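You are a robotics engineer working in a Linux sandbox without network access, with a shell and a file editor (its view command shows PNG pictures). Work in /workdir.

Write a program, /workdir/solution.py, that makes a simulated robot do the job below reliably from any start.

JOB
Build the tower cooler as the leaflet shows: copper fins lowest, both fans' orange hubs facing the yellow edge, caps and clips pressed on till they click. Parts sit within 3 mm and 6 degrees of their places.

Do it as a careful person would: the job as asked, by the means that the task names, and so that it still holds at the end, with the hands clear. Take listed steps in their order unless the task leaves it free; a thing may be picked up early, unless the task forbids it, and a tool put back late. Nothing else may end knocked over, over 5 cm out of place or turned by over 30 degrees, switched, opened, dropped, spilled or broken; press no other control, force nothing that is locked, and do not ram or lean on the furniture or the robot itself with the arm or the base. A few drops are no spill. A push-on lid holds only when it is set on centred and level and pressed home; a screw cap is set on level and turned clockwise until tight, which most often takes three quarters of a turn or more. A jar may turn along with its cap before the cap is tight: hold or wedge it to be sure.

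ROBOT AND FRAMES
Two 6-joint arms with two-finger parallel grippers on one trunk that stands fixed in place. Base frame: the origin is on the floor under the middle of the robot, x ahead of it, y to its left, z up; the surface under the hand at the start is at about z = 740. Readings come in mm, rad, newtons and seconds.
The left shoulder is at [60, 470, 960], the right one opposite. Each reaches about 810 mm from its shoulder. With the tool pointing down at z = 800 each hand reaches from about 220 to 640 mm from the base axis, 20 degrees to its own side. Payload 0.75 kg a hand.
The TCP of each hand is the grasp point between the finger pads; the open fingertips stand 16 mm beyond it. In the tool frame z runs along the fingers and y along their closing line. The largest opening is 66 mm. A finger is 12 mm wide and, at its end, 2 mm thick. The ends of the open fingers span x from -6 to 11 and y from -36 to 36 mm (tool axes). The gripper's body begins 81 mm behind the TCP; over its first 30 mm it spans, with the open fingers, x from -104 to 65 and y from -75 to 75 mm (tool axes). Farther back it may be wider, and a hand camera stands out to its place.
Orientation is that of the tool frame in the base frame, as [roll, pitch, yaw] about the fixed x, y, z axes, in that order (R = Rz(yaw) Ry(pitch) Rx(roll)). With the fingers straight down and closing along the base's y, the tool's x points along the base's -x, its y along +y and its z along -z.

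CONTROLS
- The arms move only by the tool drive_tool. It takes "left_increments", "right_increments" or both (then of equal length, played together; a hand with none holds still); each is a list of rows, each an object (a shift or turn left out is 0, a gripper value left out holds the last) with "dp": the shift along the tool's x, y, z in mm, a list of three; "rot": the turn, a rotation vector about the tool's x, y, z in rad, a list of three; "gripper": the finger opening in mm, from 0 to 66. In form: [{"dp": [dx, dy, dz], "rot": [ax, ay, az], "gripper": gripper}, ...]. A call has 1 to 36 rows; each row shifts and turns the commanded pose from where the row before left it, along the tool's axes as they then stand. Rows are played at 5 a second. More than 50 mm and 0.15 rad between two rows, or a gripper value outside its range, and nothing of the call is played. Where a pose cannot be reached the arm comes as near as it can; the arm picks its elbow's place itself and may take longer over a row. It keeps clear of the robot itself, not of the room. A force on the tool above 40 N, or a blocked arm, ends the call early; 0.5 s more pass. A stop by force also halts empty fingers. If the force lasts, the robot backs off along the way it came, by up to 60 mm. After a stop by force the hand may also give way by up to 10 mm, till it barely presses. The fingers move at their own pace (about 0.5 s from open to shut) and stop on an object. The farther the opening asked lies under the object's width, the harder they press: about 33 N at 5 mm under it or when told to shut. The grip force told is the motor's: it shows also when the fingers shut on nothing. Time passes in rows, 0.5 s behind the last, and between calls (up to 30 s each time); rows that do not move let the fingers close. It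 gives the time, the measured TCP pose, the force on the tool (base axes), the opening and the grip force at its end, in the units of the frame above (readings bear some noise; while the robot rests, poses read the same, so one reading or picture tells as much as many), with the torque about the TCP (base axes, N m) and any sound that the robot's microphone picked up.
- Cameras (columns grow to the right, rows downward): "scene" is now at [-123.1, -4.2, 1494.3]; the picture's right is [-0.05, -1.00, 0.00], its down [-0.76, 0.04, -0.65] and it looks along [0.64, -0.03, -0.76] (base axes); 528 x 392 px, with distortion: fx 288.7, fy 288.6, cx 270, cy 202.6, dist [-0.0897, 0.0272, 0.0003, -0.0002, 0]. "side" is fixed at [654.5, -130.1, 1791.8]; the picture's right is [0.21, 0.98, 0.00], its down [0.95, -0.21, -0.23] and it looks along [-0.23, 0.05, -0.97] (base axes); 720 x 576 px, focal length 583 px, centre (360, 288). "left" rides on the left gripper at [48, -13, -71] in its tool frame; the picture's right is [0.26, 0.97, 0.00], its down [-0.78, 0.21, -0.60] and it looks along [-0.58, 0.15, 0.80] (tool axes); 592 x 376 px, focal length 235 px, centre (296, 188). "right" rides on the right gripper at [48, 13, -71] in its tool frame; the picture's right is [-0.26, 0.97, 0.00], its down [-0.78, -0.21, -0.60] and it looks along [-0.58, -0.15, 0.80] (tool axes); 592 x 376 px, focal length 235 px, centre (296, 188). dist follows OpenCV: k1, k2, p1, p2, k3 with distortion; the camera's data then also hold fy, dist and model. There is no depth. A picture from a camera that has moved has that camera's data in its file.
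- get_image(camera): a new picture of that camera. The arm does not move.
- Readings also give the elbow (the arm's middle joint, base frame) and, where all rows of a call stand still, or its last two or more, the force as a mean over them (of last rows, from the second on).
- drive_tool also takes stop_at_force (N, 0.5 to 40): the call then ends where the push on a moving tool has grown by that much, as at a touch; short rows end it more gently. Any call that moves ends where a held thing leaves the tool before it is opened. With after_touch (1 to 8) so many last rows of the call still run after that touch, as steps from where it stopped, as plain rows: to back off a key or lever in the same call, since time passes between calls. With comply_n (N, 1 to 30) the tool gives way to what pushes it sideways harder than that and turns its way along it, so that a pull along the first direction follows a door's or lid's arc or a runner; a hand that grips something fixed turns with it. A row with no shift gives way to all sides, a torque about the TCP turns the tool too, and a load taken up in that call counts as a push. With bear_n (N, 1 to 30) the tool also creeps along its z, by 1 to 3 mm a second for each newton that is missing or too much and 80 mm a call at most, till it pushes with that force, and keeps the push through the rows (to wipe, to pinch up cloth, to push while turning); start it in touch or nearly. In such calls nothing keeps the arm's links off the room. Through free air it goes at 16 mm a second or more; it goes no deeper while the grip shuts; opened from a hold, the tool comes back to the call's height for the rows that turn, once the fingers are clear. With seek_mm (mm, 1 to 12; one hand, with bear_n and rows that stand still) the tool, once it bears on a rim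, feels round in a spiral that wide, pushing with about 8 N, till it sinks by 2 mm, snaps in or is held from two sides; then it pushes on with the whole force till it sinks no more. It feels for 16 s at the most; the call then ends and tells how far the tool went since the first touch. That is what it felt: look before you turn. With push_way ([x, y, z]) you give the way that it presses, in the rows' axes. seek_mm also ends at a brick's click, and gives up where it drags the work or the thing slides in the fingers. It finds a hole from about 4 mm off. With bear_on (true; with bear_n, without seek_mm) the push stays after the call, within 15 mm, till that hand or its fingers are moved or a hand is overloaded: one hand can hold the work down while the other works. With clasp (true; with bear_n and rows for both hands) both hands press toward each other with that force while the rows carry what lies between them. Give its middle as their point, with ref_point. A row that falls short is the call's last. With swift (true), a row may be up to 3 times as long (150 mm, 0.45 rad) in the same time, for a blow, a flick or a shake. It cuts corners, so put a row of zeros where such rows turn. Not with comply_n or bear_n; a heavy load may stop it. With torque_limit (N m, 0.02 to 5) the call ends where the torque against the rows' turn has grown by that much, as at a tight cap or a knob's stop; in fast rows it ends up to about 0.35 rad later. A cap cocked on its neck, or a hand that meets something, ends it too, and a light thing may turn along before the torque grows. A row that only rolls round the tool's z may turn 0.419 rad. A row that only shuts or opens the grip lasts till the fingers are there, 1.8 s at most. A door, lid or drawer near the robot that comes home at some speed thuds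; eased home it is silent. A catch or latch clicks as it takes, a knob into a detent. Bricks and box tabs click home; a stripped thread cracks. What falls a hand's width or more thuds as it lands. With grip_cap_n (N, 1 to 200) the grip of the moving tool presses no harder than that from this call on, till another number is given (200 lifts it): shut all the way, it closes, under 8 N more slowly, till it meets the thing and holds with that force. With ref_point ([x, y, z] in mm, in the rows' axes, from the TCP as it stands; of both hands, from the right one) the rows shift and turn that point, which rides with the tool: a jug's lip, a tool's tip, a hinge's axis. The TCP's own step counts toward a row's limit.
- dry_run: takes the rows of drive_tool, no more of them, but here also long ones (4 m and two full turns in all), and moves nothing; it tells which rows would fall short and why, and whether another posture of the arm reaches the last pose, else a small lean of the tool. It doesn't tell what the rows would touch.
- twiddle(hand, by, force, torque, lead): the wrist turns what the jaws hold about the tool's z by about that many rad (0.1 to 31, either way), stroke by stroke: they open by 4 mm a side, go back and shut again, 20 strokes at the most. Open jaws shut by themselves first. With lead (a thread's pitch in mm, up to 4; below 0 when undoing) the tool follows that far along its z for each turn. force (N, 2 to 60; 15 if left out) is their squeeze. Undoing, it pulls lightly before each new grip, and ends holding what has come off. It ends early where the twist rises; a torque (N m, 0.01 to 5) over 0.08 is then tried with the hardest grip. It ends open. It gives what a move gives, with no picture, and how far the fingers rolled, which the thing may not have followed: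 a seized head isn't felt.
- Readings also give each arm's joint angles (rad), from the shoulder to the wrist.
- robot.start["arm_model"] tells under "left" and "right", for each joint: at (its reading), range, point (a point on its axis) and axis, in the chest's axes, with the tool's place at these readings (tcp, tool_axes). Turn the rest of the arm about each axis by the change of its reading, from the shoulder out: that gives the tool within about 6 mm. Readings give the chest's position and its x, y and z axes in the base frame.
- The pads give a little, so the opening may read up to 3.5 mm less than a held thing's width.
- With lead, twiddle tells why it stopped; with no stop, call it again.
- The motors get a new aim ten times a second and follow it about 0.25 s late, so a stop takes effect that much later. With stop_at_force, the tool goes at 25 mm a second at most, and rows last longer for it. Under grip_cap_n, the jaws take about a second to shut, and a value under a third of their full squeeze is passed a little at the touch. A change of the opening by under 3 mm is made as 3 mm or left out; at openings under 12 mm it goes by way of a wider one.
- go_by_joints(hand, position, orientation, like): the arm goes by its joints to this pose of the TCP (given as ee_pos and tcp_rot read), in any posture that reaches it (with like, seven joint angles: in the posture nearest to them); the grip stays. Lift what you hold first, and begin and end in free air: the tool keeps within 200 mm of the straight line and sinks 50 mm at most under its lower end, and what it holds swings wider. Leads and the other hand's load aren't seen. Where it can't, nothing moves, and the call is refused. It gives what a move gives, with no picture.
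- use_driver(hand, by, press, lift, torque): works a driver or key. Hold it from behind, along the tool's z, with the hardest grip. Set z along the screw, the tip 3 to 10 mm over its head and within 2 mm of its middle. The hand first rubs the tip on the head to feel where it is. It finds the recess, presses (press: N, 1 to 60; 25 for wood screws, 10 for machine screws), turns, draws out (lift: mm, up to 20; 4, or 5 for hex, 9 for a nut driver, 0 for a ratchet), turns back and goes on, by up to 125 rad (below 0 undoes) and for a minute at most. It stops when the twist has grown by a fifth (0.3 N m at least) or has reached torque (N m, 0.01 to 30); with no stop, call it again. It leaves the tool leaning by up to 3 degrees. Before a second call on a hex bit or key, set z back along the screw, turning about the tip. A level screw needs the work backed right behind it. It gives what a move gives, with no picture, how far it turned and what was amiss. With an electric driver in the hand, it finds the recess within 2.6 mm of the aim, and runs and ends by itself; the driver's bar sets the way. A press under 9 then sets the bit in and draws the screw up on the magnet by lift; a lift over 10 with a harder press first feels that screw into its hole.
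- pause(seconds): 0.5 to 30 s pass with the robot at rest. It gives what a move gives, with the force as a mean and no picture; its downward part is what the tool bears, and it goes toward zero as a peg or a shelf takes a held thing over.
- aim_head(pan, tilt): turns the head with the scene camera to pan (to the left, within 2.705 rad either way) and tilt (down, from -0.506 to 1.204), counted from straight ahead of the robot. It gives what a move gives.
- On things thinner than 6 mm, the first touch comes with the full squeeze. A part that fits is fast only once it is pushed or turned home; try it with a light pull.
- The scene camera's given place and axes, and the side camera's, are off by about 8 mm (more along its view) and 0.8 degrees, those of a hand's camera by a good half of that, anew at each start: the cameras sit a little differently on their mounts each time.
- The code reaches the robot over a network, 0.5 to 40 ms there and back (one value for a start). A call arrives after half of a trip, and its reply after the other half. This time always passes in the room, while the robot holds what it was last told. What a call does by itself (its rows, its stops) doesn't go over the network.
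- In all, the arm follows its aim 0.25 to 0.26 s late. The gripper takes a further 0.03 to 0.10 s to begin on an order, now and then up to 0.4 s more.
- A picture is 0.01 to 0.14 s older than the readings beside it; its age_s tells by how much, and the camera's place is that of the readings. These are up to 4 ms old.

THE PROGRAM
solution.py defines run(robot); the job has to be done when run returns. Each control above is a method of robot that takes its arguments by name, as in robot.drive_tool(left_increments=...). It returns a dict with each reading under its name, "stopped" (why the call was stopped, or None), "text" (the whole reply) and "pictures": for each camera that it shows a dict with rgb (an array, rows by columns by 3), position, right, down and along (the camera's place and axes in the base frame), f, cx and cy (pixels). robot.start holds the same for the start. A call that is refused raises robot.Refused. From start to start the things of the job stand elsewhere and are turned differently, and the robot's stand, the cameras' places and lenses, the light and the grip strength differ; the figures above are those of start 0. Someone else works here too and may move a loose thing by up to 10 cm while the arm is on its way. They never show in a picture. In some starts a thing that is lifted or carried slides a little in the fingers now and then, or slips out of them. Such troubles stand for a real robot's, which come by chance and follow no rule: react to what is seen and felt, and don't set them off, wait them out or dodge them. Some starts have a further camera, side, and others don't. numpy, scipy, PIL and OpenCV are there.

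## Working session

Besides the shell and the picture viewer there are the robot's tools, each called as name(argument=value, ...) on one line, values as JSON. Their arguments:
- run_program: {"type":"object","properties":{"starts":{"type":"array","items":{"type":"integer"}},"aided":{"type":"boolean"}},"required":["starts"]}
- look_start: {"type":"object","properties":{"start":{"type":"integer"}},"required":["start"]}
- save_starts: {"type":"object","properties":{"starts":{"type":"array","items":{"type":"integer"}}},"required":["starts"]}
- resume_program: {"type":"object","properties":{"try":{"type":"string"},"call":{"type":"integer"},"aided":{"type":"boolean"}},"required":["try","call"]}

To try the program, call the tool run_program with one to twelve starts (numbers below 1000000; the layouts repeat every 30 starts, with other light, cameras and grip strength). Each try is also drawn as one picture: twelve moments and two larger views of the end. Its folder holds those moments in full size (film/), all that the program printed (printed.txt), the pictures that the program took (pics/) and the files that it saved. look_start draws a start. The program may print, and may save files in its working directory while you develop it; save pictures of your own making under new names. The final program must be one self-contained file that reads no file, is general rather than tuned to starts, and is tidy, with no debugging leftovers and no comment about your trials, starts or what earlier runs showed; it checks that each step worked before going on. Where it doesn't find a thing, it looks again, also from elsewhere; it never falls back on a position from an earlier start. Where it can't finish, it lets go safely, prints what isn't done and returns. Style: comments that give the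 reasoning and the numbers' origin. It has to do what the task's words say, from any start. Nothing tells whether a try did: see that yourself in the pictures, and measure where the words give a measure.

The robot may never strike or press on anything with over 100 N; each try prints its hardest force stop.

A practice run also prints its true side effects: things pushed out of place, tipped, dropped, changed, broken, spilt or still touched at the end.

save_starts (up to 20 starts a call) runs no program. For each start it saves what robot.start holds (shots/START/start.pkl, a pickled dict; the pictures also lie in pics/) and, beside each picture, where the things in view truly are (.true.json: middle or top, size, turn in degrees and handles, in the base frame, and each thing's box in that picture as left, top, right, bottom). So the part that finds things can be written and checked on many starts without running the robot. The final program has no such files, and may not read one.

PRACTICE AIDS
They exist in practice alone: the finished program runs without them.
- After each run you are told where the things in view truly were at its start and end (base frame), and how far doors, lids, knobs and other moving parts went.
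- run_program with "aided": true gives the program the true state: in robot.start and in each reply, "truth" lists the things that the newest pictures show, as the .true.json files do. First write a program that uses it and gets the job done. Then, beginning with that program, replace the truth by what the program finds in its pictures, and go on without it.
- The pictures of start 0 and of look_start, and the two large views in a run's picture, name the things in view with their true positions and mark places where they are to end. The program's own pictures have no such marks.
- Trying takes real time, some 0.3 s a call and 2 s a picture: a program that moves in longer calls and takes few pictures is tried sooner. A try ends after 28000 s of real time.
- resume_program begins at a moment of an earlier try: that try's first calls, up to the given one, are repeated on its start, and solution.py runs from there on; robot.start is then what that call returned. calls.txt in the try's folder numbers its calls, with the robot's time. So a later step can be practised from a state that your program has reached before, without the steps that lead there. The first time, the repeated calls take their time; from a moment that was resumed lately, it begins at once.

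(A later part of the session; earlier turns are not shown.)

```bash
cd /workdir && cat src/i_plan.py | cut -c1-220
```

```text
# ======================================================================================
# Planning: which hand takes a part, and how.  An upright tool is best.  Swinging the tips
# outward (pitch) gains up to 150 mm of reach; a grip askew turns the part as the fingers shut.
# ======================================================================================
TIP_HALF_WIDTH = 5.0
GENTLE = (0, 8, 15, 22, -10, -20)                       # degrees of pitch for putting a part on
ANY_PITCH = GENTLE + (29, 35, 40, 45, 50, 55, -30, -40)
STEEP = (45, 40, -40)                                   # the most that keeps the hand's body off the mat
ROLL = np.arange(0, 64, 9) * DEG                        # so far the hand turns with a part that it rolls up,
TIP_UP = np.array([73, 83, 93]) * DEG                   # and then it only draws the part's top along
Way = collections.namedtuple("Way", "cost part arm grip goal blockers")


class Hold:
    """A place to pinch a part: a frame with the fingertips at its origin, the closing line along
    y and the hand along z.  Only a `true` hold is good enough for putting the part on."""

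    def __init__(self, frame, width, cost=0.0, skews=(0,), true=False, spare=14.0, beyond=0.0, circular=False):
        self.frame, self.width, self.cost, self.skews, self.true = frame, width, cost, skews, true
        self.spare = spare          # how much wider the fingers open
        self.beyond = beyond        # how far pitched tips pass the place
        self.circular = circular    # whether every skew is as good as none


OVER_BAR = Hold(shift(z=17.5) @ turn(z=90 * DEG), 10, true=True)      # a clip from above


def holds(part):
    askew, lying = (0, 12, -12, 24, -24, 34, -34), turn(y=-90 * DEG)
    if part.kind == "core":     # low down, or a pull would tip it: the copper block, a tab, a pair of rods or one rod
        found = [Hold(shift(x, 0, z), 39, abs(x) / 3, spare=16) for x, z in ((0, 23), (12, 22), (-12, 22), (22, 21), (-22, 21), (30, 21), (-30, 21))]
        found += [Hold(shift(x, 0, 17.5), 23.6, 20, spare=16) for x in (-53, 53)]
        found += [Hold(shift(0, y, 36) @ turn(z=90 * DEG), 40, 20, spare=10, beyond=5) for y in (-12, 12)]
        return found + [Hold(shift(x, y, 34) @ turn(z=np.arctan2(y, x) + a * DEG), 6, 25, spare=9, beyond=5)
                        for x, y in PIPES + POSTS for a in (-70, -50, -25, 0, 25, 50, 70)]
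    if part.kind == "fan":
        return [Hold(shift(x, 0, 72), 25, abs(x), askew + (46, -46), x == 0, 20) for x in (0, 15, -15, 28, -28)]
    if part.kind == "cap":
        return [{0: Hold(shift(z=4), 12, 0, range(-90, 90, 15), True, circular=True),
                 90: Hold(shift(4.8, 0, 6) @ lying, 12, beyond=1.5),
                 180: Hold(shift(z=8.3) @ turn(y=np.pi), 12, 0, range(0, 360, 20), circular=True)}[tilt_of(part.pose)]]
    if part.kind == "clip":
        if tilt_of(part.pose) == 0:
            return [OVER_BAR]
        across = lying @ turn(z=90 * DEG)       # the bar beside the socket, the bar with the socket, or the socket
        return ([Hold(shift(3, y, 19.35) @ across, 9.3, 5 + abs(abs(y) - 33), askew + (46, -46), True) for y in (-33, 33, -27, 27, -39, 39, -21, 21)]
                + [Hold(shift(3, 0, 12) @ across, 24, 0, askew[:3]), Hold(shift(3, 0, 6) @ lying, 12, 25, askew[:5]),
                   Hold(shift(2, 0, 2) @ lying, 12, 35, askew[:5])])
    floor = POCKET_FLOOR if part.kind == "cradle" else 0.0
    found = [Hold(shift(x, 0, floor + 2), 44.1, abs(x), askew, abs(x) < 20) for x in (0, 12, -12, 27, -27)]
    if part.kind == "cradle":   # or one of its walls
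        found += [Hold(shift(0, y, floor + 3), 3, 45, askew + (46, -46)) for y in (-49.5, 49.5)]
        found += [Hold(shift(x, y, floor + 3) @ turn(z=90 * DEG), 3.6, 55, askew[:3]) for x in (-42.3, 42.3) for y in (-35, 35)]
    return found


class Grip:
    """A hold with a turn of the hand.  `tool` is the hand's pose in the part's frame as the
    fingers shut, and `held` the part's pose in the tool frame afterwards."""

    def __init__(self, hold, flip, pitch=0.0, skew=0.0):
        self.hold, self.pitch, self.skew = hold, pitch, 0.0 if hold.circular else skew
        frame = hold.frame @ shift(hold.beyond * np.sign(pitch) * np.cos(flip), 0, TIP_HALF_WIDTH * abs(np.sin(pitch)))
        self.tool = frame @ pointing_down(flip + skew, pitch) @ shift(*-TIP)
        self.held = inv(frame @ pointing_down(flip, pitch) @ shift(*-TIP))
        self.opening = min(WIDEST, hold.width / np.cos(self.skew) + 2 * TIP_HALF_WIDTH * abs(np.tan(self.skew)) + hold.spare)


def grips(part, pitches, true):
    """(cost, grip), cheapest first."""
    options = [(hold.cost + abs(pitch) * (1 + (pitch < 0) / 4) + 1.5 * abs(skew) * (not hold.circular), hold, flip, pitch, skew)
               for hold in holds(part) if hold.true or not true
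               for skew in hold.skews if hold.circular or not true or abs(skew) <= 12
               for flip in (0, np.pi) for pitch in pitches]
    options.sort(key=lambda option: option[0])
    return ((cost, Grip(hold, flip, pitch * DEG, skew * DEG)) for cost, hold, flip, pitch, skew in options)


def posture_cost(arm, T):
    """A stretched arm or a wrist near its stops leaves little room for corrections."""
    q = arm.joints_for(T)
    return max(0.0, arm.stretch(T) - REACH + 25) / 3 + 2 * abs(q[5]) + 10 * max(0.0, abs(q[5]) - 2.3) + 3 * abs(q[3])


def can_work(arm, T, rise):
    """Whether the hand gets to a pose and straight up from it."""
    return arm.reaches(T, 6) and arm.reaches(shift(z=rise) @ T, 4) and abs(arm.joints_for(T)[5] - arm.joints_for(shift(z=rise) @ T)[5]) < 1


def ground_points(kind, pose):
    """Points about 12 mm apart under a part that lies square to the axes."""
    corners = corners_of(kind, pose)
    return lattice(*(np.linspace(a, b, int((b - a) / 12) + 2) for a, b in zip(corners.min(0)[:2], corners.max(0)[:2])), 0)


def half_size(kind, pose):
    """A level frame on the mat under a part's middle, and the part's half length and half width in it."""
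    frame = shift(*centre_of(kind, pose)[:2], TABLE) @ turn(z=heading(pose, level_axis(pose)))
    return frame, np.abs(carry(inv(frame), corners_of(kind, pose))).max(0) * (1, 1, 0)


def pushed(kind, pose, point, stroke):
    """Where a part ends if a point of it is pushed along.  The friction under it is taken to act
    on a ring at the mean distance of its underside from its middle."""
    frame, half = half_size(kind, pose)
    centre, spread, move = frame[:3, 3], half @ half / 3.5, np.eye(4)
    for _ in range(8):
        pivot = carry(move, centre)
        lever = np.cross(UP, carry(move, point) - pivot)
        spin = lever @ stroke / 8 / (spread + lever @ lever)
        move = shift(*pivot + stroke / 8 - spin * lever) @ turn(z=spin) @ shift(*-pivot) @ move
    return move @ pose


def lies_on(upper, lower):
    """Whether lifting one part would disturb another.  Between two that only touch, a small
    or a higher one counts as the upper."""
    def rank(part):
        return part.kind in ("cap", "clip"), middle(part)[2]

    if "core" in (upper.kind, lower.kind) or norm(upper.pose[:3, 3] - lower.pose[:3, 3]) > 130 or rank(upper) <= rank(lower):
        return False
    points = carry(upper.pose, SHAPES[upper.kind].edges[:, :3])
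    return any(SHAPES[lower.kind].depth(carry(inv(lower.pose), points - rise * UP)).max() > 0 for rise in (4, 10, 20))


class Planner(Bench):
    def in_the_way(self, T, opening, but=None, margin=2.0, under=()):
        """The parts that the hand would touch on coming down to pose T; None if it would touch the
        bench, or if its body would come low over things that are not known."""
        points, body = carry(T, hand_points(opening)), carry(T, HAND_BODY)
        unknown = ~self.mat[cells(body[body[:, 2] < TABLE + 26])]
        if points[:, 2].min() < TABLE - 1.5 or body[:, 2].min() < TABLE + 9 or unknown.sum() > 0.1 * len(unknown):
            return None
        touched = []
        for part in self.standing(but):
            near = points[(norm(points[:, :2] - part.pose[:2, 3], axis=1) < 95) & (points[:, 2] < CRUISE)]
            near = np.vstack([near + rise * UP for rise in (0, 5, 12)])
            if len(near) and self.shape_of(part).depth(carry(inv(part.pose), near)).max() > (1.0 if part in under else -margin):
                touched.append(part)
        return touched

    def lying_on(self, part):
        return [p for p in self.loose if p is not part and lies_on(p, part)]

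    def picks(self, arm, part, pitches=ANY_PITCH, true=False, limit=14):
        """The arm's cheapest ways to take a part: (cost, grip, parts to clear away first)."""
        found, shape = [], self.shape_of(part)
        if norm(part.pose[:2, 3] - arm.shoulder[:2]) > REACH + HAND:
            return found
        under = [p for p in self.loose if p is not part and lies_on(part, p)] + [self.core] * int(part.pose[2, 3] > TABLE + 20)
        for cost, grip in grips(part, pitches, true):
            T = part.pose @ grip.tool
            if (not can_work(arm, T, 25) or shape.depth(carry(grip.tool, hand_points(grip.opening))).max() > -1.0
                    or (part is self.core and not clears_rods(grip.tool, grip.opening))):
                continue
            blockers = self.in_the_way(T, grip.opening, part, under=under)
            if blockers is not None and not set(blockers) & {self.core, *under}:
                failures = sum(norm(offset(tool, grip.tool) * (1, 1, 1, 20, 20, 20)) < 8 for tool in part.failed)
                found.append((cost + posture_cost(arm, T) + 80 * len(blockers) + 25 * failures, grip, blockers))
                if sum(not blockers for _, _, blockers in found) >= limit:
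                    break
        return sorted(found, key=lambda pick: pick[0])

    def best_goal(self, arm, held, width, goals, rise, part=None, bound=np.inf):
        """Of the goals (cost, pose), cheapest first, the best for a part held this way: (cost, pose)."""
        best, tool = (bound, None), inv(held)
        for cost, goal in goals:
            T = goal @ tool
            if cost >= best[0]:
                break
            if T[2, 2] < -0.55 and can_work(arm, T, rise) and cost + posture_cost(arm, T) < best[0]:
                if self.in_the_way(T, width + 6, part, 0.3) == []:
                    best = cost + posture_cost(arm, T), goal
        return best

    def plan(self, part, goals, rise, pitches=ANY_PITCH, true=False):
        """The cheapest way to bring a part to one of the goals, or None."""
        best, way = np.inf, None
        for arm in self.arms:
            for cost, grip, blockers in self.picks(arm, part, pitches, true, 40 if true else 14):
                more, goal = self.best_goal(arm, grip.held, grip.hold.width, goals, rise, part, best - cost)
                if goal is not None:
                    best, way = cost + more, Way(cost + more, part, arm, grip, goal, blockers)
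        return way

    def brushed(self, arm, part, start, end, in_hole=False):
        """The other parts that the shut hand would touch while it pushes a part; None if it cannot make that push."""
        if not (can_work(arm, start, 25) and arm.reaches(end, 3)):
            return None
        touched = set()
        for share in (0, 1, 0.5, 0.25, 0.75):
            near = self.in_the_way(start + share * (end - start), 0, part if share or in_hole else None)
            if near is None or part in near or self.core in near:
                return None
            touched.update(near)
        return list(touched)

    def best_push(self, arm, part, cost_at, height=2.0):
        """The push, this high above the mat, that lowers cost_at(the part's pose) most; or None.  The fingertips' lower
        corner goes beside the part, behind a clip's bar, or into a hole.  In place of a grip, this way has the hand's two poses."""
        frame, half = half_size(part.kind, part.pose)
        inward, room = unit((arm.shoulder - frame[:3, 3]) * (1, 1, 0)), self.room([part])
        contacts = [(carry(frame, (normal + along * np.cross(UP, normal)) * half + height * UP), -frame[:3, :3] @ normal, (9, 15))
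                    for normal in np.array([(1, 0, 0), (0, 1, 0), (-1, 0, 0), (0, -1, 0)]) for along in (-0.8, 0, 0.8)]
        if part.kind == "clip":
            contacts += [(carry(part.pose, (0, y, 19)) * (1, 1, 0) + (TABLE + 5) * UP, inward, (15, 19)) for y in (-36, -26, -16, 16, 26, 36)]
        elif part.kind not in ("fan", "cap") and not part.awkward:
            deck = CRADLE_DECK if part.kind == "cradle" else PLATE
            contacts += [(carry(part.pose, (x, y, deck - 3.5)), inward, (0,)) for x, y in PIPES + POSTS]
        best = Way(cost_at(part.pose) - 4, *[None] * 5)
        for (point, way, backs), stroke in itertools.product(contacts, (70, 50, 30, 15)):
            pose = pushed(part.kind, part.pose, point, stroke * way)
            cost = cost_at(pose) if room[cells(corners_of(part.kind, pose))].min() > 3 else np.inf
            for back, pitch in itertools.product(backs, np.array((0, 29, 35, 40, 44, 48)) * DEG):
                T = pointing_down(np.arctan2(-inward[1], -inward[0]), pitch) @ shift(*-TIP - (TIP_HALF_WIDTH, 0, 0))
                start, end = shift(*point - back * way) @ T, shift(*point + stroke * way) @ T
                near = self.brushed(arm, part, start, end, not back) if cost < best.cost and (back or pitch) else None
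                if near is not None:
                    more = sum(40 if other.kind == "fan" else 5 for other in near)      # a fan falls easily
                    best = min(best, Way(cost + more, part, arm, (start, end), pose, near), key=lambda option: option.cost)
        return best if best.part and corners_of(part.kind, part.pose)[:, 2].min() < TABLE + 4 else None

    def push_into_reach(self, part):
        """The push that does most to bring a grip within reach, or None."""
        arm, tools = self.nearest_arm(middle(part)), [Grip(hold, flip, 45 * DEG).tool for hold in holds(part) for flip in (0, np.pi)]
        return self.best_push(arm, part, lambda pose: min(arm.stretch(pose @ tool) for tool in tools) + norm(centre_of(part.kind, pose) - arm.shoulder) / 2)

    def push_clear(self, part):
        """The push that does most to get a part away from the others, and nearer if it is far; or None."""
        room = self.room([part])

        def cost_at(pose):
            far = min(norm(pose[:2, 3] - arm.shoulder[:2]) for arm in self.arms) - 560
            return max(far, 0) / 3 - 3 * min(room[cells(corners_of(part.kind, pose))].min(), 25)

        return min(filter(None, (self.best_push(arm, part, cost_at) for arm in self.arms)), key=lambda way: way.cost, default=None)

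    def best_roll(self, part, pose, room):
        """The best way to roll a part that lies flat at this pose up onto an edge, or None.  In place of
        a grip, it has the frame of that edge and the hand's poses in it."""
        (frame, half), top = half_size(part.kind, pose), corners_of(part.kind, pose)[:, 2].max()
        thickness, ways = 25 if part.kind == "fan" else 22, []
        for quarter, flip, pitch, arm in itertools.product(range(4), (0, np.pi), (0, 12, 24, 35, -15), self.arms):
            width, length = np.roll(half[:2], quarter)
            edge = shift(z=top - thickness - TABLE) @ frame @ turn(z=quarter * np.pi / 2) @ shift(y=-length)
            # One fingertip goes 8 mm down the side, and the other as far across the top as it can.
            hand = shift(0, -31.5, TIP_HALF_WIDTH * abs(np.sin(pitch * DEG))) @ pointing_down(flip, pitch * DEG) @ shift(*-TIP)
            hands = [turn(x=angle) @ shift(0, 2 * length, thickness - 8) @ turn(x=-7.3 * DEG - max(angle - ROLL[-1], 0)) @ hand
                     for angle in (*ROLL, *TIP_UP)]
            poses = [edge @ T for T in hands]
            if (can_work(arm, poses[0], 35) and all(arm.reaches(T, 10) for T in poses)
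                    and np.abs(np.diff([arm.joints_for(T) for T in poses], axis=0)).max() < 0.6):
                near = [self.in_the_way(T, WIDEST, part) for T in poses]
                landing = room[cells(carry(edge, lattice(np.linspace(-width, width, 5), (-10, -20, -32), 0)))].min()
                if None not in near and self.core not in sum(near, []) and landing > 0:
                    near, failures = list(set(sum(near, []))), sum(norm(offset(T, poses[0])) < 15 for T in part.failed)
                    cost = abs(pitch) + length + max(posture_cost(arm, T) for T in poses) + 80 * len(near) + 25 * failures
                    ways.append(Way(cost, part, arm, (edge, hands), None, near))
        return min(ways, key=lambda way: way.cost, default=None)

    def push_to_roll(self, part):
        """The push that does most to bring a part that lies flat to where it can be rolled, or None.
        That takes some room, and a place within 480 mm of a shoulder."""
        room, stretch = self.room([part]), np.min([norm((BENCH - arm.shoulder)[:, :2], axis=1) for arm in self.arms], axis=0)
        drawbacks = np.maximum(stretch - 480, 0) + np.maximum(330 - BENCH[:, 0], 0) + 3 * np.maximum(85 - room.ravel(), 0)

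        def cost_at(pose):
            roll = self.best_roll(part, pose, room)
            return roll.cost if roll else 300 + (drawbacks + norm((BENCH - centre_of(part.kind, pose))[:, :2], axis=1) / 2).min()

        return min(filter(None, (self.best_push(arm, part, cost_at, 15) for arm in self.arms)), key=lambda way: way.cost, default=None)

    def best_shove(self, part):
        """The best push that knocks a part over the right way or off what it leans on, or None.
        Its grip is as with best_push."""
        points, room, ways = carry(part.pose, SHAPES[part.kind].edges[:, :3]), self.room([part]), []
        top, face = points[:, 2].max() - 6, part.pose[:3, {"fan": 1, "clip": 0}.get(part.kind, 2)]
        # Near its top is best, but there the tower may be in the way.
        for height, angle in itertools.product((top, min(top, middle(part)[2])), np.arange(0, 360, 30) * DEG):
            way, layer = np.array([np.cos(angle), np.sin(angle), 0]), points[np.abs(points[:, 2] - height) < 7]
            before, after = (self.tower.depth(carry(inv(self.core.pose), points + d * way)).max() for d in (0, 25))
            if after > max(before, 0) + 3:      # it would be jammed against the tower
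                continue
            stroke = 30 - ((layer - layer.mean(0)) @ way).min()
            point = np.r_[layer.mean(0)[:2], height] + (30 - stroke) * way
            # A cradle has to fall onto its underside.
            falls = -face @ way if part.kind == "cradle" and face[2] > -0.5 else abs(face @ way)
            there = middle(part) + 60 * way
            cost = (4 * (top - height) - 200 * falls - 2 * min(room[cells(there)], 70) + 4 * max(self.brink - there[0], 0)
                    + min(norm((there - arm.shoulder)[:2]) for arm in self.arms) / 3)
            for arm, pitch, yaw in itertools.product(self.arms, np.array((0, 20, 35, 45, -25)) * DEG, (0, -1.3, 1.3)):
                T = pointing_down(np.arctan2(*(point - arm.shoulder)[1::-1]) + yaw, pitch) @ shift(*-TIP)
                start, end = shift(*point - 16 * way) @ T, shift(*point + stroke * way) @ T
                near = self.brushed(arm, part, start, end)
                if near is not None:
                    failures = sum(norm((T - start)[:3, 3]) < 20 for T in part.failed)
                    ways.append(Way(cost + 30 * abs(pitch) + 10 * abs(yaw) + 80 * (len(near) + failures), part, arm, (start, end),
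                                    shift(*40 * way) @ part.pose, near))
        return min(ways, key=lambda way: way.cost, default=None)

    # ---- room on the mat
    def room(self, but=(), reserved=NOWHERE):
        """For each cell, the distance to the nearest thing, if the parts in `but` were gone."""
        bare = self.mat.copy()
        for part in but:
            bare |= footprint(part.kind, part.pose, 12 if part.kind in ("fan", "core") else 8)
        for part in self.standing():
            if part not in but:
                bare &= ~footprint(part.kind, part.pose, 12 if part.kind in ("fan", "core") else 0)
        return CELL * cv2.distanceTransform((bare & ~reserved).astype(np.uint8), cv2.DIST_L2, 5)

    def spots(self, part, rest, reserved=NOWHERE):
        """All (cost, pose) at which a part can rest on bare mat; it is better with room around it, near by, and off the brink."""
        outline, room, found = ground_points(part.kind, rest), self.room(reserved=reserved), []
        places = lattice(np.arange(270, 620, 10), np.arange(-450, 300, 10), 0)
        drawbacks = norm(places[:, :2] - part.pose[:2, 3], axis=1) / 50 + np.maximum(self.brink - places[:, 0], 0) / 5
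        for yaw in np.arange(0, 360, 20) * DEG:
            spare, pose = room[cells(places[:, None] + carry(turn(z=yaw), outline))].min(1), turn(z=yaw) @ rest
            costs = 2 * np.maximum(22 - spare, 0) + drawbacks
            found += [(cost, shift(*place) @ pose) for cost, place in zip(costs[spare >= 8], places[spare >= 8])]
        return found

    def handy_spots(self, part, rest, reserved=NOWHERE, arm=None):
        """The best of those spots that an upright hand (the right one, if none is named) reaches easily."""
        shoulder = (arm or self.arms[1]).shoulder[:2]
        spots = [(cost + max(norm(pose[:2, 3] - shoulder) - 500, 0) / 3, pose) for cost, pose in self.spots(part, rest, reserved)]
        return sorted(spots, key=lambda spot: spot[0])[:900]

    def relay_spots(self, part, finals):
        """The best spots at which one of these (cost, arm, grip) can take a part."""
        spots = self.spots(part, on_mat(part.kind, tilt_of(part.pose)))
        poses = np.array([pose for _, pose in spots]).reshape(-1, 4, 4)
        first = self.nearest_arm(part.pose[:3, 3])
        base = np.maximum(norm(poses[:, :2, 3] - first.shoulder[:2], axis=1) - 540, 0) / 3 + [cost for cost, _ in spots]
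        options, goals = [], {}
        for cost, arm, grip in finals:
            stretch = norm((poses @ grip.tool @ (0, 0, -HAND, 1))[:, :3] - arm.shoulder, axis=1)
            options += [(cost + base[k] + max(stretch[k] - REACH + 40, 0) / 2, k, arm, grip) for k in np.flatnonzero(stretch < REACH - 15)]
        for cost, k, arm, grip in sorted(options, key=lambda option: option[0])[:3000]:
            T = poses[k] @ grip.tool
            if len(goals) < 300 and k not in goals and arm.reaches(T, 20) and self.in_the_way(T, grip.opening, part, 5) == []:
                goals[k] = cost + posture_cost(arm, T), poses[k]
        return sorted(goals.values(), key=lambda goal: goal[0])
```

```bash
cd /workdir && cat src/j_skills.py | cut -c1-220
```

```text
# ======================================================================================
# Handling: taking a part, setting it down, and getting it into a hand that can put it on.
# ======================================================================================
class Handler(Planner):
    def regard_load(self, arm):
        """Measure how the part sits in the fingers.  They centre it and square it up along their closing
        line, but it may have slid between them or swung about that line; that is believed only on good evidence."""
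        kind, picture, tool = arm.load.kind, self.look(arm), arm.pose
        back = inv(arm.taken)

        def fitted(start, expected, spread, reaches):
            return picture.fit(SHAPES[kind], tool @ start, prior_in(back[:3, :3], spread, carry(back, TIP)), reaches, expected=tool @ expected)

        # A clip's ends are hidden or out of the picture, so where it was taken counts for more.
        fit = fitted(arm.grasp, arm.taken, (0.5, 0.4, 0.7, 0.01, 0.007, 0.02) if kind == "clip" else (1.5, 0.4, 0.7, 0.01, 0.015, 0.02), (4, 2.5, 1.5))
        print("   load", kind, round(fit.share, 2), round(fit.seen), offset(arm.grasp, inv(tool) @ fit.pose) * (1, 1, 1, 57, 57, 57))
        least = fit.share + 0.1
        for x, z, swing in lattice((0, -5, 5), (0, 4, -4), (0, -7, 7, -15, 15, -26, 26)):
            if least > 0.97:
                break
            start = shift(*TIP + (x, 0, z)) @ turn(y=swing * DEG) @ shift(*-TIP) @ inv(back)
            other = fitted(start, start, (3, 0.4, 1.5, 0.01, 0.06, 0.02), (7, 4, 2.5, 1.5))
            merit = other.share - (abs(x) + abs(z)) / 200 - abs(swing) / 400
            if merit > least and other.seen > 0.6 * fit.seen:
                fit, least, arm.taken = other, merit, inv(tool) @ other.pose
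                print("   LOAD", kind, round(fit.share, 2), round(fit.seen), offset(arm.grasp, inv(tool) @ fit.pose) * (1, 1, 1, 57, 57, 57))
        if fit.share < 0.4:
            raise Trouble("the %s sits oddly in the fingers" % kind)
        arm.grasp, arm.picture = inv(tool) @ fit.pose, picture
        return picture

    def reach_for(self, arm, part, grip, above=20):
        """Look, come nearer and look again, go down and shut the fingers.  Returns the part's pose in the tool frame."""
        planned, place = part.pose, middle(part)
        part.failed.append(grip.tool)
        self.other(arm).park()
        arm.travel(arm.drawn_in(shift(z=above - 20) @ part.pose @ grip.tool @ shift(15, 0, -70)), grip=grip.opening)
        if not self.measure(self.look(arm), part, 14, (-8, 0, 8)):
            raise self.lose(part)
        if part.kind == "cap":      # from this far, its place is sure but not how it lies
            part.pose = shift(*middle(part) - place) @ planned
        arm.move(arm.drawn_in(shift(z=above) @ part.pose @ grip.tool))
        if not self.measure(self.look(arm), part, 5):
            raise self.lose(part)
        if part.kind == "cap" and part.pose[:3, 2] @ planned[:3, 2] < 0.97:
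            raise Trouble("the cap lies otherwise than it seemed")
        T = part.pose @ grip.tool
        for height in (above - 8, 4):
            arm.move(arm.drawn_in(shift(z=height) @ T), pace=10)
        arm.move(T, pace=10, free=False)
        if (arm.pose - T)[2, 3] > 1.5:
            arm.move(shift(z=-1) @ T, pace=10, free=False)
        if (arm.pose - T)[2, 3] > 3.5:
            raise self.missed(part, "met something beside")
        miss = offset(T, arm.pose)
        arm.set_grip(0)
        print("   pick", part.kind, arm.side, "pitch %.0f skew %.0f" % (grip.pitch / DEG, grip.skew / DEG), "miss", miss[:3], "width", arm.opening, grip.hold.width, arm.reply[arm.side + "_grasp_force"])
        # The pads give, so the opening reads up to 3.5 mm less than the width; more, and a part has jammed askew.
        if not max(grip.hold.width - 4, 0.8) < arm.opening < grip.hold.width + (0.6 if grip.skew else 2):
            if part.kind == "cap" and arm.opening < 1:      # it stands lower than it seemed
                part.pose = shift(z=TABLE + 6 - middle(part)[2]) @ part.pose
            arm.set_grip(grip.opening)
            raise self.missed(part, "missed")
        part.failed.pop()
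        return shift(-miss[0], 0, -miss[2]) @ grip.held

    def missed(self, part, how):
        """Another grip is tried next.  If that fails too, the part is looked at afresh from several sides."""
        if len(part.failed) % 2 == 0:
            self.lose(part)
        return Trouble("the fingers %s the %s" % (how, part.kind))

    def pick(self, arm, part, grip):
        """Take a part.  If grips keep failing on one that may be wedged or leaning, it gets a push first."""
        way = not part.flat and len(part.failed) % 4 == 3 and self.best_shove(part)
        if way and not way.blockers:
            self.shove(way)
            raise Trouble("the %s had to be pushed free" % part.kind)
        arm.take(part, grip, self.reach_for(arm, part, grip))
        self.take_away(part)
        arm.move(arm.drawn_in(shift(z=25) @ arm.pose), pace=8)
        self.regard_load(arm)

    def let_go(self, arm, spare):
        arm.load = None
        arm.set_grip(min(WIDEST, arm.hold.width + spare))

    def put(self, arm, goal):
        """Set the load down on the mat and see that it lies there."""
        part = arm.load
        self.other(arm).park()
        arm.travel(shift(z=22) @ goal @ inv(arm.grasp))
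        with contextlib.suppress(Trouble):      # however it sits, it has to be set down
            self.regard_load(arm)
        T = goal @ inv(arm.grasp)
        arm.move(shift(z=6) @ T, pace=10)
        arm.move(shift(z=-2) @ T, pace=5, free=False)
        miss = (arm.pose @ arm.grasp - goal)[:3, 3]
        print("   put miss", miss)
        if miss[2] > 4:
            self.mat &= ~footprint(part.kind, goal, 12)
            raise Trouble("something lies where the %s was to go" % part.kind)
        part.lay(shift(*miss[:2]) @ goal, True, on_mat(part.kind, tilt_of(goal)))
        if part.kind == "cap":
            part.pose = cap_at((*middle(part)[:2], TABLE + 6), tilt_of(goal), heading(goal, 1) - np.pi / 2)
        arm.relax()
        self.loose.append(part)
        self.let_go(arm, 12)
        arm.move(shift(z=22) @ T, pace=12)
        if not self.measure(self.look(arm), part, 8, (-6, 0, 6)):
            raise self.lose(part)

    def clear(self, way, reserved=NOWHERE, depth=0):
        """Set aside one of the things that hinder this way; whether there was any."""
        hindrances = self.lying_on(way.part) + way.blockers
        if hindrances:
            self.set_aside(hindrances[0], reserved | footprint(way.part.kind, way.part.pose, 30), depth + 1)
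        return bool(hindrances)

    def move_part(self, part, find_goals, pitches=ANY_PITCH, reserved=NOWHERE, depth=0):
        """Take a part to the best of the places that find_goals() lists; whether there was a way."""
        for _ in range(5 if depth < 4 else 0):
            way = self.plan(part, find_goals(), 25, pitches)
            if way is None:
                break
            if not self.clear(way, reserved, depth):
                self.pick(way.arm, part, way.grip)
                self.put(way.arm, way.goal)
                return True
        return False

    def set_aside(self, part, reserved, depth=0):
        """Move a part to a free place outside the reserved cells.  If it is hemmed in, it is pushed clear."""
        rest = on_mat(part.kind, tilt_of(part.pose))
        if any(self.move_part(part, lambda: self.handy_spots(part, rest, reserved, arm), ANY_PITCH, reserved, depth) for arm in self.arms[::-1]):
            return
        way = self.push_clear(part) or self.best_shove(part)
        if way is not None:
            self.shove(way)
        raise Trouble("the %s cannot be lifted out of the way" % part.kind)

    def relay(self, part, finals):
        """Set a part down where one of these (cost, arm, grip) can take it."""
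        finals = sorted((final for final in finals if final[0] < np.inf), key=lambda final: final[0])
        for count in (10, 60):
            few = [final for arm in self.arms for final in [f for f in finals if f[1] is arm][:count]]
            if few and self.move_part(part, lambda: self.relay_spots(part, few)):
                return
        if not self.nudge(part):
            if not self.set_right(part):
                raise Failure("the %s lies where it cannot be taken" % part.kind)
            raise Trouble("the %s had to be pushed free" % part.kind)

    def push_along(self, way):
        """Push a part with the shut fingertips."""
        arm, (start, end) = way.arm, way.grip
        print("   push along", way.part.kind, offset(way.part.pose, way.goal) * (1, 1, 1, 57, 57, 57))
        self.other(arm).park()
        arm.travel(shift(z=25) @ start, grip=0)
        for height in (12, 5, 1):
            arm.move(shift(z=height) @ start, pace=10)
        self.lose(way.part)     # in case the push ends early
        arm.move(shift(z=1) @ end, pace=6, free=False, stop_at_force=20)      # less than would shift the tower
        arm.move(arm.drawn_in(shift(z=25) @ end), pace=10)
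        self.lost.remove(way.part)
        way.part.pose = way.goal
        self.loose.append(way.part)

    def shove(self, way):
        """A push after which the part, and whatever the fingers may have brushed, has to be found again."""
        way.part.failed.append(way.grip[0])
        self.push_along(way)
        for part in {way.part, *way.blockers}:
            self.lose(part)

    def nudge(self, part):
        """Push a part at the edge of reach so that it comes nearer or turns to where it can be gripped;
        whether there was a way."""
        way = self.push_into_reach(part)
        if way is not None and not self.clear(way):
            self.push_along(way)
            if not self.measure(self.view(way.arm, middle(part), 230) or self.look(way.arm), part, 25, range(-30, 31, 6)):
                raise self.lose(part)
        return way is not None

    def roll_up(self, way):
        """A fan that lies flat, or a cradle that lies upside down, is too wide for the fingers.  So one of them
        bears on its top, which lets the other press on its side, and they roll it over its far edge.  Neither
        slides if the two forces are about equal."""
        arm, part, (edge, hands) = way.arm, way.part, way.grip
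        print("   roll up", arm.side, edge[:3, 3], heading(edge) / DEG, hands[0][:3, 2], round(way.cost))
        edge = inv(part.pose) @ edge
        self.other(arm).park()
        arm.travel(arm.drawn_in(shift(z=50) @ part.pose @ edge @ hands[0]), grip=WIDEST)
        self.measure(self.look(arm), part, 10, (-4, 0, 4))
        edge = part.pose @ edge
        part.failed.append(edge @ hands[0])
        for aside, height in ((3, 20), (3, 6), (-2, 2), (0, -3)):
            arm.move(edge @ shift(0, aside, height) @ hands[0], pace=10 if height > 5 else 4, free=height > 5)
        try:
            arm.move(arm.pose, press=13)
            arm.set_grip(58, grip_cap_n=13)
            print("   rolled", arm.opening, arm.reply[arm.side + "_force"], arm.reply[arm.side + "_grasp_force"])
            for stage in (hands[1:2], hands[2:len(ROLL)]):
                arm.move(*(edge @ T for T in stage), press=13)
                print("   rolled", arm.opening, arm.reply[arm.side + "_force"], arm.reply[arm.side + "_grasp_force"], (arm.pose - edge @ stage[-1])[:3, 3])
                if arm.opening < 59:
                    raise Trouble("the fingers slid off the %s" % part.kind)
            arm.move(*(edge @ T for T in hands[len(ROLL):]), pace=6, press=7)
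            print("   tipped", (arm.pose - edge @ hands[-1])[:3, 3])
        finally:
            self.lose(part)
            arm.relax()
            arm.set_grip(WIDEST, grip_cap_n=200)
        arm.move(shift(z=8) @ arm.pose, arm.drawn_in(shift(z=8) @ arm.pose @ shift(z=-50)), pace=10)

    def set_right(self, part):
        """One step toward making a part that fell awkwardly lie so that it can be gripped; whether there was one."""
        flat = part.kind in ("fan", "cradle") and np.ptp(corners_of(part.kind, part.pose)[:, 2]) < 40 and middle(part)[2] < TABLE + 35
        roll = flat and self.best_roll(part, part.pose, self.room([part]))
        way = roll or (flat and self.push_to_roll(part)) or self.best_shove(part)
        if way is not None and not self.clear(way):
            if roll:
                self.roll_up(way)
            else:
                self.shove(way)
        return way is not None

    def turn_cap(self, cap):
        """Give a cap a quarter turn toward upright: take it with the hand leaning one way, and set it
        down with the hand leaning the other way.  It rocks the last 10 degrees by itself."""
        rest = shift(z=1) @ on_mat("cap", tilt_of(cap.pose) - 80)
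        if not self.move_part(cap, lambda: self.handy_spots(cap, rest), STEEP):
            self.relay(cap, [(cost, self.arms[1], grip) for cost, grip in grips(cap, STEEP[:1], False)])

    def fetch(self, kind, goals, rise):
        """Take a part of this kind in a grip with which it can go to one of the goals: (arm, goal)."""
        for _ in range(10):
            parts = [part for part in self.loose if part.kind == kind and not part.awkward]
            if not parts:
                raise Failure("no %s can be found that lies fit for a grip" % kind)
            parts.sort(key=lambda part: norm(part.pose[:3, 3] - self.core.pose[:3, 3]))
            upright = [part for part in parts if tilt_of(part.pose) == 0]
            ways = [way for way in (self.plan(part, goals, rise, GENTLE, True) for part in upright) if way]
            if ways:
                way = min(ways, key=lambda way: way.cost + 80 * len(self.lying_on(way.part)))
                if not self.clear(way):
                    self.pick(way.arm, way.part, way.grip)
                    return way.arm, way.goal
            elif upright:
                self.relay(upright[0], [(cost + self.best_goal(arm, grip.held, grip.hold.width, goals, rise)[0], arm, grip)
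                                        for cost, grip in grips(upright[0], GENTLE, True) if not grip.skew for arm in self.arms])
            elif kind == "cap":
                self.turn_cap(parts[0])
            else:
                taken = self.fetch_lying_clip(parts, goals, rise)
                if taken:
                    return taken
        raise Trouble("no way to take the %s" % kind)

    # ---- turning a clip upright between the two hands
    def fetch_lying_clip(self, clips, goals, rise):
        """Returns (arm, goal), or None after a step that only prepares the way."""
        def last_leg(taker):
            options = [(abs(pitch) + self.best_goal(taker, grip.held, OVER_BAR.width, goals, rise)[0], grip)
                       for pitch in GENTLE for grip in (Grip(OVER_BAR, flip, pitch * DEG) for flip in (0, np.pi))]
            return sorted((option for option in options if option[0] < np.inf), key=lambda option: option[0])[:3]

        onward = {giver: last_leg(self.other(giver)) for giver in self.arms}
        givers = [giver for giver in self.arms if onward[giver]]
        ways = [Way(cost + onward[giver][0][0] + 80 * len(self.lying_on(clip)), clip, giver, grip, None, blockers)
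                for giver in givers for clip in clips for cost, grip, blockers in self.picks(giver, clip, GENTLE, True)]
        for way in sorted(ways, key=lambda way: way.cost)[:8]:
            _, pose, grip = self.meeting(way.arm, way.grip.held, onward[way.arm])
            if pose is not None:
                if self.clear(way):
                    return None
                self.pick(way.arm, way.part, way.grip)
                self.hand_over(way.arm, pose, grip)
                taker = self.other(way.arm)
                return taker, self.best_goal(taker, grip.held, OVER_BAR.width, goals, rise)[1]
        return self.relay(clips[0], [(cost + onward[giver][0][0], giver, grip) for giver in givers
                                     for cost, grip in grips(clips[0], GENTLE, True) if not grip.skew and grip.hold.cost < 6])

    def meeting(self, giver, held, options):
        """Where the other hand can take the clip over with one of these (cost, grip): (cost, the clip's pose, grip)."""
        taker, best = self.other(giver), (np.inf, None, None)
        giving = carry(inv(held), hand_points(22))
        for cost, grip in options:
            if cKDTree(giving).query(carry(grip.tool, hand_points(grip.opening)))[0].min() < 9:
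                continue
            # The giver's fingers should not stand between the taker's camera and the socket.
            cost += 10 * (carry(grip.held @ inv(held), TIP)[0] > 0)
            for yaw, roll, _ in lattice(np.arange(0, 360, 20), (35, 45, 55), 0):
                axes = turn(z=yaw * DEG) @ turn(y=roll * DEG)
                # Each hand keeps to its own side.
                if (axes @ (inv(held) - grip.tool))[1, 2] * np.sign(giver.shoulder[1]) < -1.1:
                    for place in lattice((330, 380, 430), (-80, 0, 80), TABLE + 210):
                        pose = shift(*place) @ axes
                        T, U = pose @ inv(held), pose @ grip.tool
                        if giver.reaches(T, 25) and taker.reaches(U, 25):
                            total = cost + posture_cost(giver, T) + posture_cost(taker, U) + abs(roll - 45) / 5 + abs(place[1]) / 40
                            best = min(best, (total, pose, grip), key=lambda item: item[0])
        return best

    def hand_over(self, giver, pose, grip):
        """One hand holds the clip out, turned by half a right angle, and the other takes it from
        the side that is to be its top."""
        taker, clip = self.other(giver), giver.load
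        print("   meeting", giver.side, pose[:3, 3], heading(pose) / DEG, lean(pose) / DEG)
        giver.travel(pose @ inv(giver.grasp))
        self.regard_load(giver)
        pose = giver.pose @ giver.grasp
        # From afar the taker sees both ends of the bar.  The giver's fingers keep it square about its x.
        taker.travel(pose @ grip.tool @ shift(22, 0, -85), grip=grip.opening)
        for spread, slides in (((4, 4, 3, 0.008, 0.025, 0.06), (0, -6, 6)), ((1.5, 0.4, 0.5, 0.003, 0.01, 0.02), (0,))):
            picture = taker.look()
            fit = max((picture.fit(SHAPES["clip"], pose @ shift(y=slide), spread, (10, 6, 4, 2.5, 1.5), [(finger_shape(giver.opening), giver.pose)], pose)
                       for slide in slides), key=lambda fit: fit.share)
            print("   sees", round(fit.share, 2), round(fit.seen), offset(pose, fit.pose) * (1, 1, 1, 57, 57, 57))
            if fit.share > 0.45:
                pose = fit.pose
            taker.move(pose @ grip.tool @ shift(z=-20), pace=15)
        T = pose @ grip.tool
        for back in (12, 7, 3, 0):
            taker.move(T @ shift(z=-back), pace=8)
        miss = offset(T, taker.pose)
        taker.set_grip(0)
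        print("   took", miss * (1, 1, 1, 57, 57, 57), taker.opening)
        if not -4 < taker.opening - grip.hold.width < 2:
            taker.set_grip(grip.opening)
            raise Trouble("the handover missed")
        taker.take(clip, grip, shift(-miss[0], 0, -miss[2]) @ grip.held)
        self.let_go(giver, 12)
        giver.move(giver.pose @ shift(z=-60), pace=15)
        giver.park()
        self.regard_load(taker)
```

```bash
cd /workdir && sed -n 24,52p runs/053_start55/debug.txt | cut -c1-200; sed -n 318,376p runs/053_start55/debug.txt | cut -c1-200; ls runs/053_start55 | head -40; cat exp/logger.py | head -90
```

```text
  58   survey 16 []
  58   STEP 0 cradle
  58 route 1139 -> 767 [('l', array([567., 138.]))]
  60    measure core 0.35 727 [12.43 -7.78 -0.4  -0.35 -0.26 -8.97] [0.67 0.5  0.42]
  60 Once more, as the core is not where it was.
  66    examine core [610.51  90.5  795.32] 1 [[(0.75, False), (0.75, True)], [(0.73, True)], [(0.73, True)]] 0.0
  70    examine core [610.5   90.44 795.33] 1 [[(0.75, False), (0.75, True)], [(0.73, True)], [(0.73, True)], [(0.74, True)], [(0.76, True)]] 0.0
  70 route 2400 -> 622 [('l', array([536., 142.]))]
  72    measure core 0.76 643 [ 2.35  1.19 -1.47 -0.42  0.23 -0.07] [1.   0.86 0.75]
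  74    measure core 0.76 510 [-1.65  0.21  1.12  0.12  0.15  0.22] [0.83 0.71 0.58]
  78    pick core left pitch 29 skew 0 miss [-0.57  0.49 -0.96] width 39.7 39 33.6
  82    hauled -50 [-41.  29.   0.] lift 12 width 39.7
  85    measure core 0.76 533 [ 7.94 -0.07  0.43 -0.01  0.05  0.52] [0.83 0.79 0.58]
  85 route 1385 -> 620 [('l', array([536., 142.]))]
  87    measure core 0.76 638 [ 1.43 -0.3  -1.09 -0.11 -0.18 -0.08] [0.83 0.86 0.83]
  89    measure core 0.77 512 [-1.04  0.31  0.47  0.11  0.16  0.16] [0.83 0.79 0.58]
  93    pick core left pitch 29 skew 0 miss [-1.27  0.44 -0.82] width 39.7 39 33.0
  97    hauled -50 [-41.  28.   0.] lift 12 width 39.7
 100    measure core 0.79 528 [10.   -0.5  -0.03 -0.07 -0.09  0.7 ] [0.5  0.79 0.58]
 100 route 669 -> 558 [('l', array([519., 152.]))]
 102    measure core 0.78 637 [ 1.04  0.39 -0.59 -0.03 -0.08 -0.1 ] [1.   0.86 0.83]
 104    measure core 0.77 511 [-1.06  0.21  0.82  0.11  0.12  0.21] [0.67 0.79 0.58]
 108    pick core left pitch 29 skew 0 miss [ 0.12 -0.47 -0.14] width 39.7 39 32.9
 112    hauled -30 [-24.  17.   0.] lift 12 width 39.7
 115    measure core 0.79 514 [ 1.98  0.05 -0.28 -0.02  0.02  0.36] [0.67 0.71 0.58]
 115 route 531 -> 521 []
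 117    measure cradle 0.88 295 [ 2.34  1.27 -1.09 -0.04  0.05 -0.1 ] [0.62 0.83]
 119    measure cradle 0.86 265 [ 0.37 -0.28  0.17 -0.15  0.03  0.04] [0.59 0.69]
 123    pick cradle left pitch 0 skew 0 miss [0.23 1.24 0.23] width 42.9 44.1 32.9
 540    measure core 0.69 544 [ 1.14 -0.6  -0.56 -0.22 -0.05 -0.35] [0.   0.14 0.67]
 540    over_seat fan 0.78 234 0 [ 0.38 -0.46 -0.65 -0.33 -0.04 -0.06]
 540    near [ 0.38 -0.46 -0.65 -0.33 -0.04 -0.06]
 540   STEP 14 clip
 543    measure clip 0.88 194 [-0.38  0.36 -0.29 -0.12 -0.03  0.11] [0.9  0.89]
 545    measure clip 0.81 169 [-0.05  0.    0.58  0.39  0.08  0.09] [0.9  0.78]
 549    pick clip right pitch 0 skew 0 miss [-0.12 -0.54 -0.25] width 9.0 9.3 33.3
 551    load clip 0.77 92 [-0.42  0.45  0.23  0.5   1.09 -0.  ]
 551    meeting right [330. -80. 950.] 119.99999999999999 45.0
 553    load clip 0.79 93 [-0.46  0.06  0.27  0.24 -0.23  0.17]
 555    sees 0.81 255 [ 1.01 -1.25 -3.51 -0.27  0.33 -0.37]
 557    sees 0.72 236 [-0.81 -0.51  0.   -0.06 -1.1  -0.29]
 563    took [-0.27  0.62 -0.37 -0.04 -0.01 -0.06] 9.0
 567    load clip 0.88 93 [-0.26 -0.    0.24  0.04  0.04  0.44]
 567    vantage 0.76 [25.  25.   0.2]
 567    vantage 0.80 [ 25.24 -24.99 -29.8 ]
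 567    vantage 0.84 [60.   75.    0.48]
 570    load clip 0.8 93 [ 0.03 -0.53 -0.25 -0.09  0.19 -0.34]
 570    measure core 0.78 580 [-1.16  0.19 -0.3   0.11  0.1   0.32] [0.  1.  0.5]
 577    hover h 2 miss [ 0.14 -0.37  2.48]
 578    sinks to 5.0: 4.9 [ 0.36  1.   -0.06  0.17  0.02] False
 579    stir 4.9 -> 0.6 [-1.26 -0.23] [-0.6, 0.0, 0.6] False
 580    push 6 [-1.36 -0.25 -1.14] [1.4, -1.5, 5.9] 9.0 False
 581    push 9 [-1.26 -0.25 -1.24] [0.5, -0.6, 12.6] 9.0 False
 582    push 12 [-1.26 -0.16 -1.43] [-0.4, -0.3, 14.2] 9.0 False
 583    heard: snap
 583    push 14 [-0.87 -0.47 -2.24] [0.0, -1.3, 15.3] 9.0 True
 585   STEP 15 clip
 585    push along clip [-1.73 68.32 16.5  18.32  0.    1.92]
 594    measure clip 0.32 232 [  2.21  -9.2  -12.54 -31.74  -0.03  -3.3 ] [0.3 1. ]
 594 Once more, as the clip is not where it was.
 600    examine clip [ 412.04 -269.87  746.14] 89 [[(0.8, False), (0.8, True), (0.66, False), (0.74, False), (0.87, False)], [(0.9, True), (0.79, False), (0.94, False)], [(0.86, True), (0.76, False), 
 600    push along clip [-2.99 68.52 16.09 17.7   0.83 -0.25]
 608    measure clip 0.37 259 [ -1.27   1.76  -2.31 -13.94  -0.9   -0.  ] [0.4 1. ]
 608 Once more, as the clip is not where it was.
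 614    examine clip [ 389.71 -254.53  745.08] 91 [[(0.82, False), (0.83, True), (0.79, False), (0.73, False), (0.89, False)], [(0.93, True), (0.66, False), (0.65, False), (0.93, False)], [(0.9, True)
 614    push along clip [  1.59  60.3  -15.2  -18.32  -0.    -1.92]
 622    measure clip 0.36 249 [ 0.45 -4.68 13.71 22.17 -0.05  2.38] [0.5  0.94]
 622 Once more, as the clip is not where it was.
 628    examine clip [ 376.36 -256.65  746.01] 91 [[(0.84, True), (0.84, False), (0.74, False), (0.77, False), (0.81, False)], [(0.94, True), (0.7, False), (0.75, False), (0.95, False)], [(0.87, True)
 628    push along clip [-1.74 68.32 16.5  18.32  0.    1.92]
 636    measure clip 0.78 289 [  0.3  -23.68  -0.28 -21.15  -0.12  -2.23] [1. 1.]
 636    push along clip [  1.25  24.33 -12.29  21.39   0.01   2.2 ]
 644    measure clip 0.39 255 [-1.6   0.56 13.17 29.89  0.12  3.11] [0.8  0.89]
 644 Once more, as the clip is not where it was.
 650    examine clip [ 322.52 -240.92  746.19] 91 [[(0.9, True), (0.89, False), (0.78, False), (0.74, False), (0.85, False)], [(0.8, True), (0.66, False), (0.67, False), (0.83, False)], [(0.87, True),
 650    push along clip [  0.86  -7.89  -8.19 -27.05   0.    -2.84]
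 658    measure clip 0.83 256 [ 0.55  1.14  0.51  2.37 -0.15  0.25] [1. 1.]
 658    push along clip [  1.12  -3.6  -10.9  -12.79   0.    -1.31]
 666    measure clip 0.76 246 [ -1.9  -10.89  10.16 -35.35   0.06  -3.67] [0.95 0.94]
 666    push along clip [ -2.11 -10.04  20.44 -44.59  -0.02  -4.62]
 674    measure clip 0.88 219 [  2.2   -4.45 -11.73   4.61   0.1    0.49] [0.95 0.94]
 674    push along clip [-0.27 15.05  2.51  2.77  0.    0.29]
 682    measure clip 0.85 227 [-0.79 -0.89  3.63  2.01 -0.12  0.2 ] [1. 1.]
 682    push along clip [ -0.55  -0.86   5.34 -13.4   -0.01  -1.38]
 690    measure clip 0.89 205 [ 0.07 -1.28 -2.83 -1.01  0.09 -0.08] [1. 1.]
 690    push along clip [  3.26 -24.97 -31.08   0.     0.     0.  ]
 696 Once more, as the clip had to be pushed free.
 703    examine clip [ 345.71 -255.92  746.43] 97 [[(0.93, True), (0.92, False), (0.8, False), (0.7, False), (0.91, False)], [(0.8, True), (0.76, False), (0.68, False), (0.81, False)], [(0.89, True), 
calls.txt
debug.txt
film
film.png
log.pkl
pics
printed.txt
solution.py
state_1091.pkl
state_136.pkl
state_160.pkl
state_184.pkl
state_208.pkl
state_232.pkl
state_253.pkl
state_277.pkl
state_340.pkl
state_365.pkl
state_389.pkl
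state_411.pkl
state_453.pkl
state_488.pkl
state_540.pkl
state_58.pkl
state_585.pkl

# ---------------- dev logger
import pickle, time, traceback
np.set_printoptions(precision=2, suppress=True, linewidth=200)
import builtins
_dbg = open('debug.txt', 'w'); _R = []
def print(*a):
    builtins.print('%4d' % (_R[0].n if _R else 0), *a, file=_dbg, flush=True)
    if not str(a[0]).startswith(('  ', 'route')): builtins.print(_R[0].n if _R else 0, str(' '.join(map(str, a)))[-400:] if 'Traceback' in str(a[0]) else ' '.join(map(str, a))[:90])
class Logged:
    def __init__(s, r): s.r = r; s.start = r.start; s.Refused = r.Refused; s.log = []; s.truth = r.start.get('truth'); s.n = 0; _R.append(s)
    def __getattr__(s, name):
        f = getattr(s.r, name)
        def call(**kw):
            out = f(**kw); s.n += 1
            e = dict(name=name, kw=kw, out={k: v for k, v in out.items() if k != 'pictures'}, n=s.n)
            if out.get('truth'): s.truth = out['truth']
            for l in out['text'].split('\n'):
                if l.startswith('heard'): print('   ' + l)
            e['out']['pictures'] = {c: {**p, 'rgb': cv2.imencode('.png', np.asarray(p['rgb']))[1].tobytes()} for c, p in (out.get('pictures') or {}).items() if name == 'get_image'}
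            s.log.append(e); return out
        return call
    def save(s): pickle.dump(s.log, open('log.pkl', 'wb'))
NAME={'cooler core':'core','fan cradle':'cradle','copper fin pack':'copper','aluminium fin pack':'aluminium','top cover':'cover','cooler fan':'fan','pipe cap':'cap','fan clip':'clip'}
def save_state(b, n):
    pickle.dump(dict(arms=[{k: getattr(a, k) for k in ('side','shoulder','errors','q','aim','grip','opening','told_mount','mount')} for a in b.arms], sited=b.sited,
                     parts=[(p.kind, p.pose) for p in b.standing()], extra=[(p.rest, p.flat) for p in b.standing()], lost=[(p.kind, p.pose) for p in b.lost], mat=b.mat, built=b.built), open('state_%d.pkl' % n, 'wb'))
def load_state(r, run, start, n):
    import glob
    d = pickle.load(open(glob.glob('/workdir/runs/%03d_start%d/state_%d.pkl' % (run, start, n))[0], 'rb'))
    real = Arm.__init__
    def fake(s, robot, side):
        s.grip = 0; s.__dict__.update(next(a for a in d['arms'] if a['side'] == side)); s.robot = robot; s.load = s.taken = s.grasp = s.held = s.hold = s.picture = None; s.clicked = False
    Arm.__init__ = fake; b = Builder(r); Arm.__init__ = real
    parts = [Stay(k, T) for k, T in d['parts']]; b.core = next(p for p in parts if p.kind == 'core'); b.loose = [p for p in parts if p.kind != 'core']; b.mat = d['mat']
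    for p, (h, f) in zip(parts, d.get('extra', ())): p.rest, p.flat = (h if np.ndim(h) else level(p.pose, h) if f else p.pose), f
    b.sited = d.get('sited', True); b.lost = [Stay(k, T) for k, T in d.get('lost', ())]
    for k, T in d['built']: b.add_to_tower(k, T)
    if r is not None: r.n = n
    return b
def tru(r, kind): return [(t['centre'], t['yaw'], t['tilt'], t['foot_top_z']) for t in r.truth if NAME.get(t['name']) == kind]
def job(r, b, upto=16, survey=True):
    t = time.process_time()
    try:
        if survey: b.survey(); print('  survey', len(b.loose), [p.kind for p in b.lost])
        for k, (kind, seat) in list(enumerate(STEPS))[len(b.built):upto]:
            print('  STEP', k, kind); save_state(b, r.n); b.do_step(k, kind, seat)
    except Failure as e: print('FAIL', e)
    except Exception: print(traceback.format_exc())
    save_state(b, r.n)
    try:
        b.withdraw(); b.unload(); a = b.nearest_arm(b.core.pose[:3, 3])
        for yaw in (0.9, -0.9): b.view(a, b.core.pose[:3, 3] + 70 * UP, 230, yaw)
        b.stand_back(); r.get_image(camera='scene')
    except Exception: print(traceback.format_exc())
    print('built %d cpu %.0f' % (len(b.built), time.process_time() - t)); r.save()
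def resync(b, run, start, n0, n1):
    """bring the arms' aims from the state at call n0 to call n1, by replaying the rows"""
    import glob
    L = pickle.load(open(glob.glob('/workdir/runs/%03d_start%d/log.pkl' % (run, start))[0], 'rb'))
    for arm in b.arms:
        T = arm.chain(arm.aim)[-1]
        for e in L:
            if n0 < e['n'] <= n1 and e['name'] == 'drive_tool':
                for row in e['kw'].get(arm.side + '_increments', ()):
                    T = T @ step(np.r_[row['dp'], row['rot']]); arm.grip = row.get('gripper', arm.grip)
                last = e['out']
        arm.aim = arm.inverse(T); arm.read(last)
```

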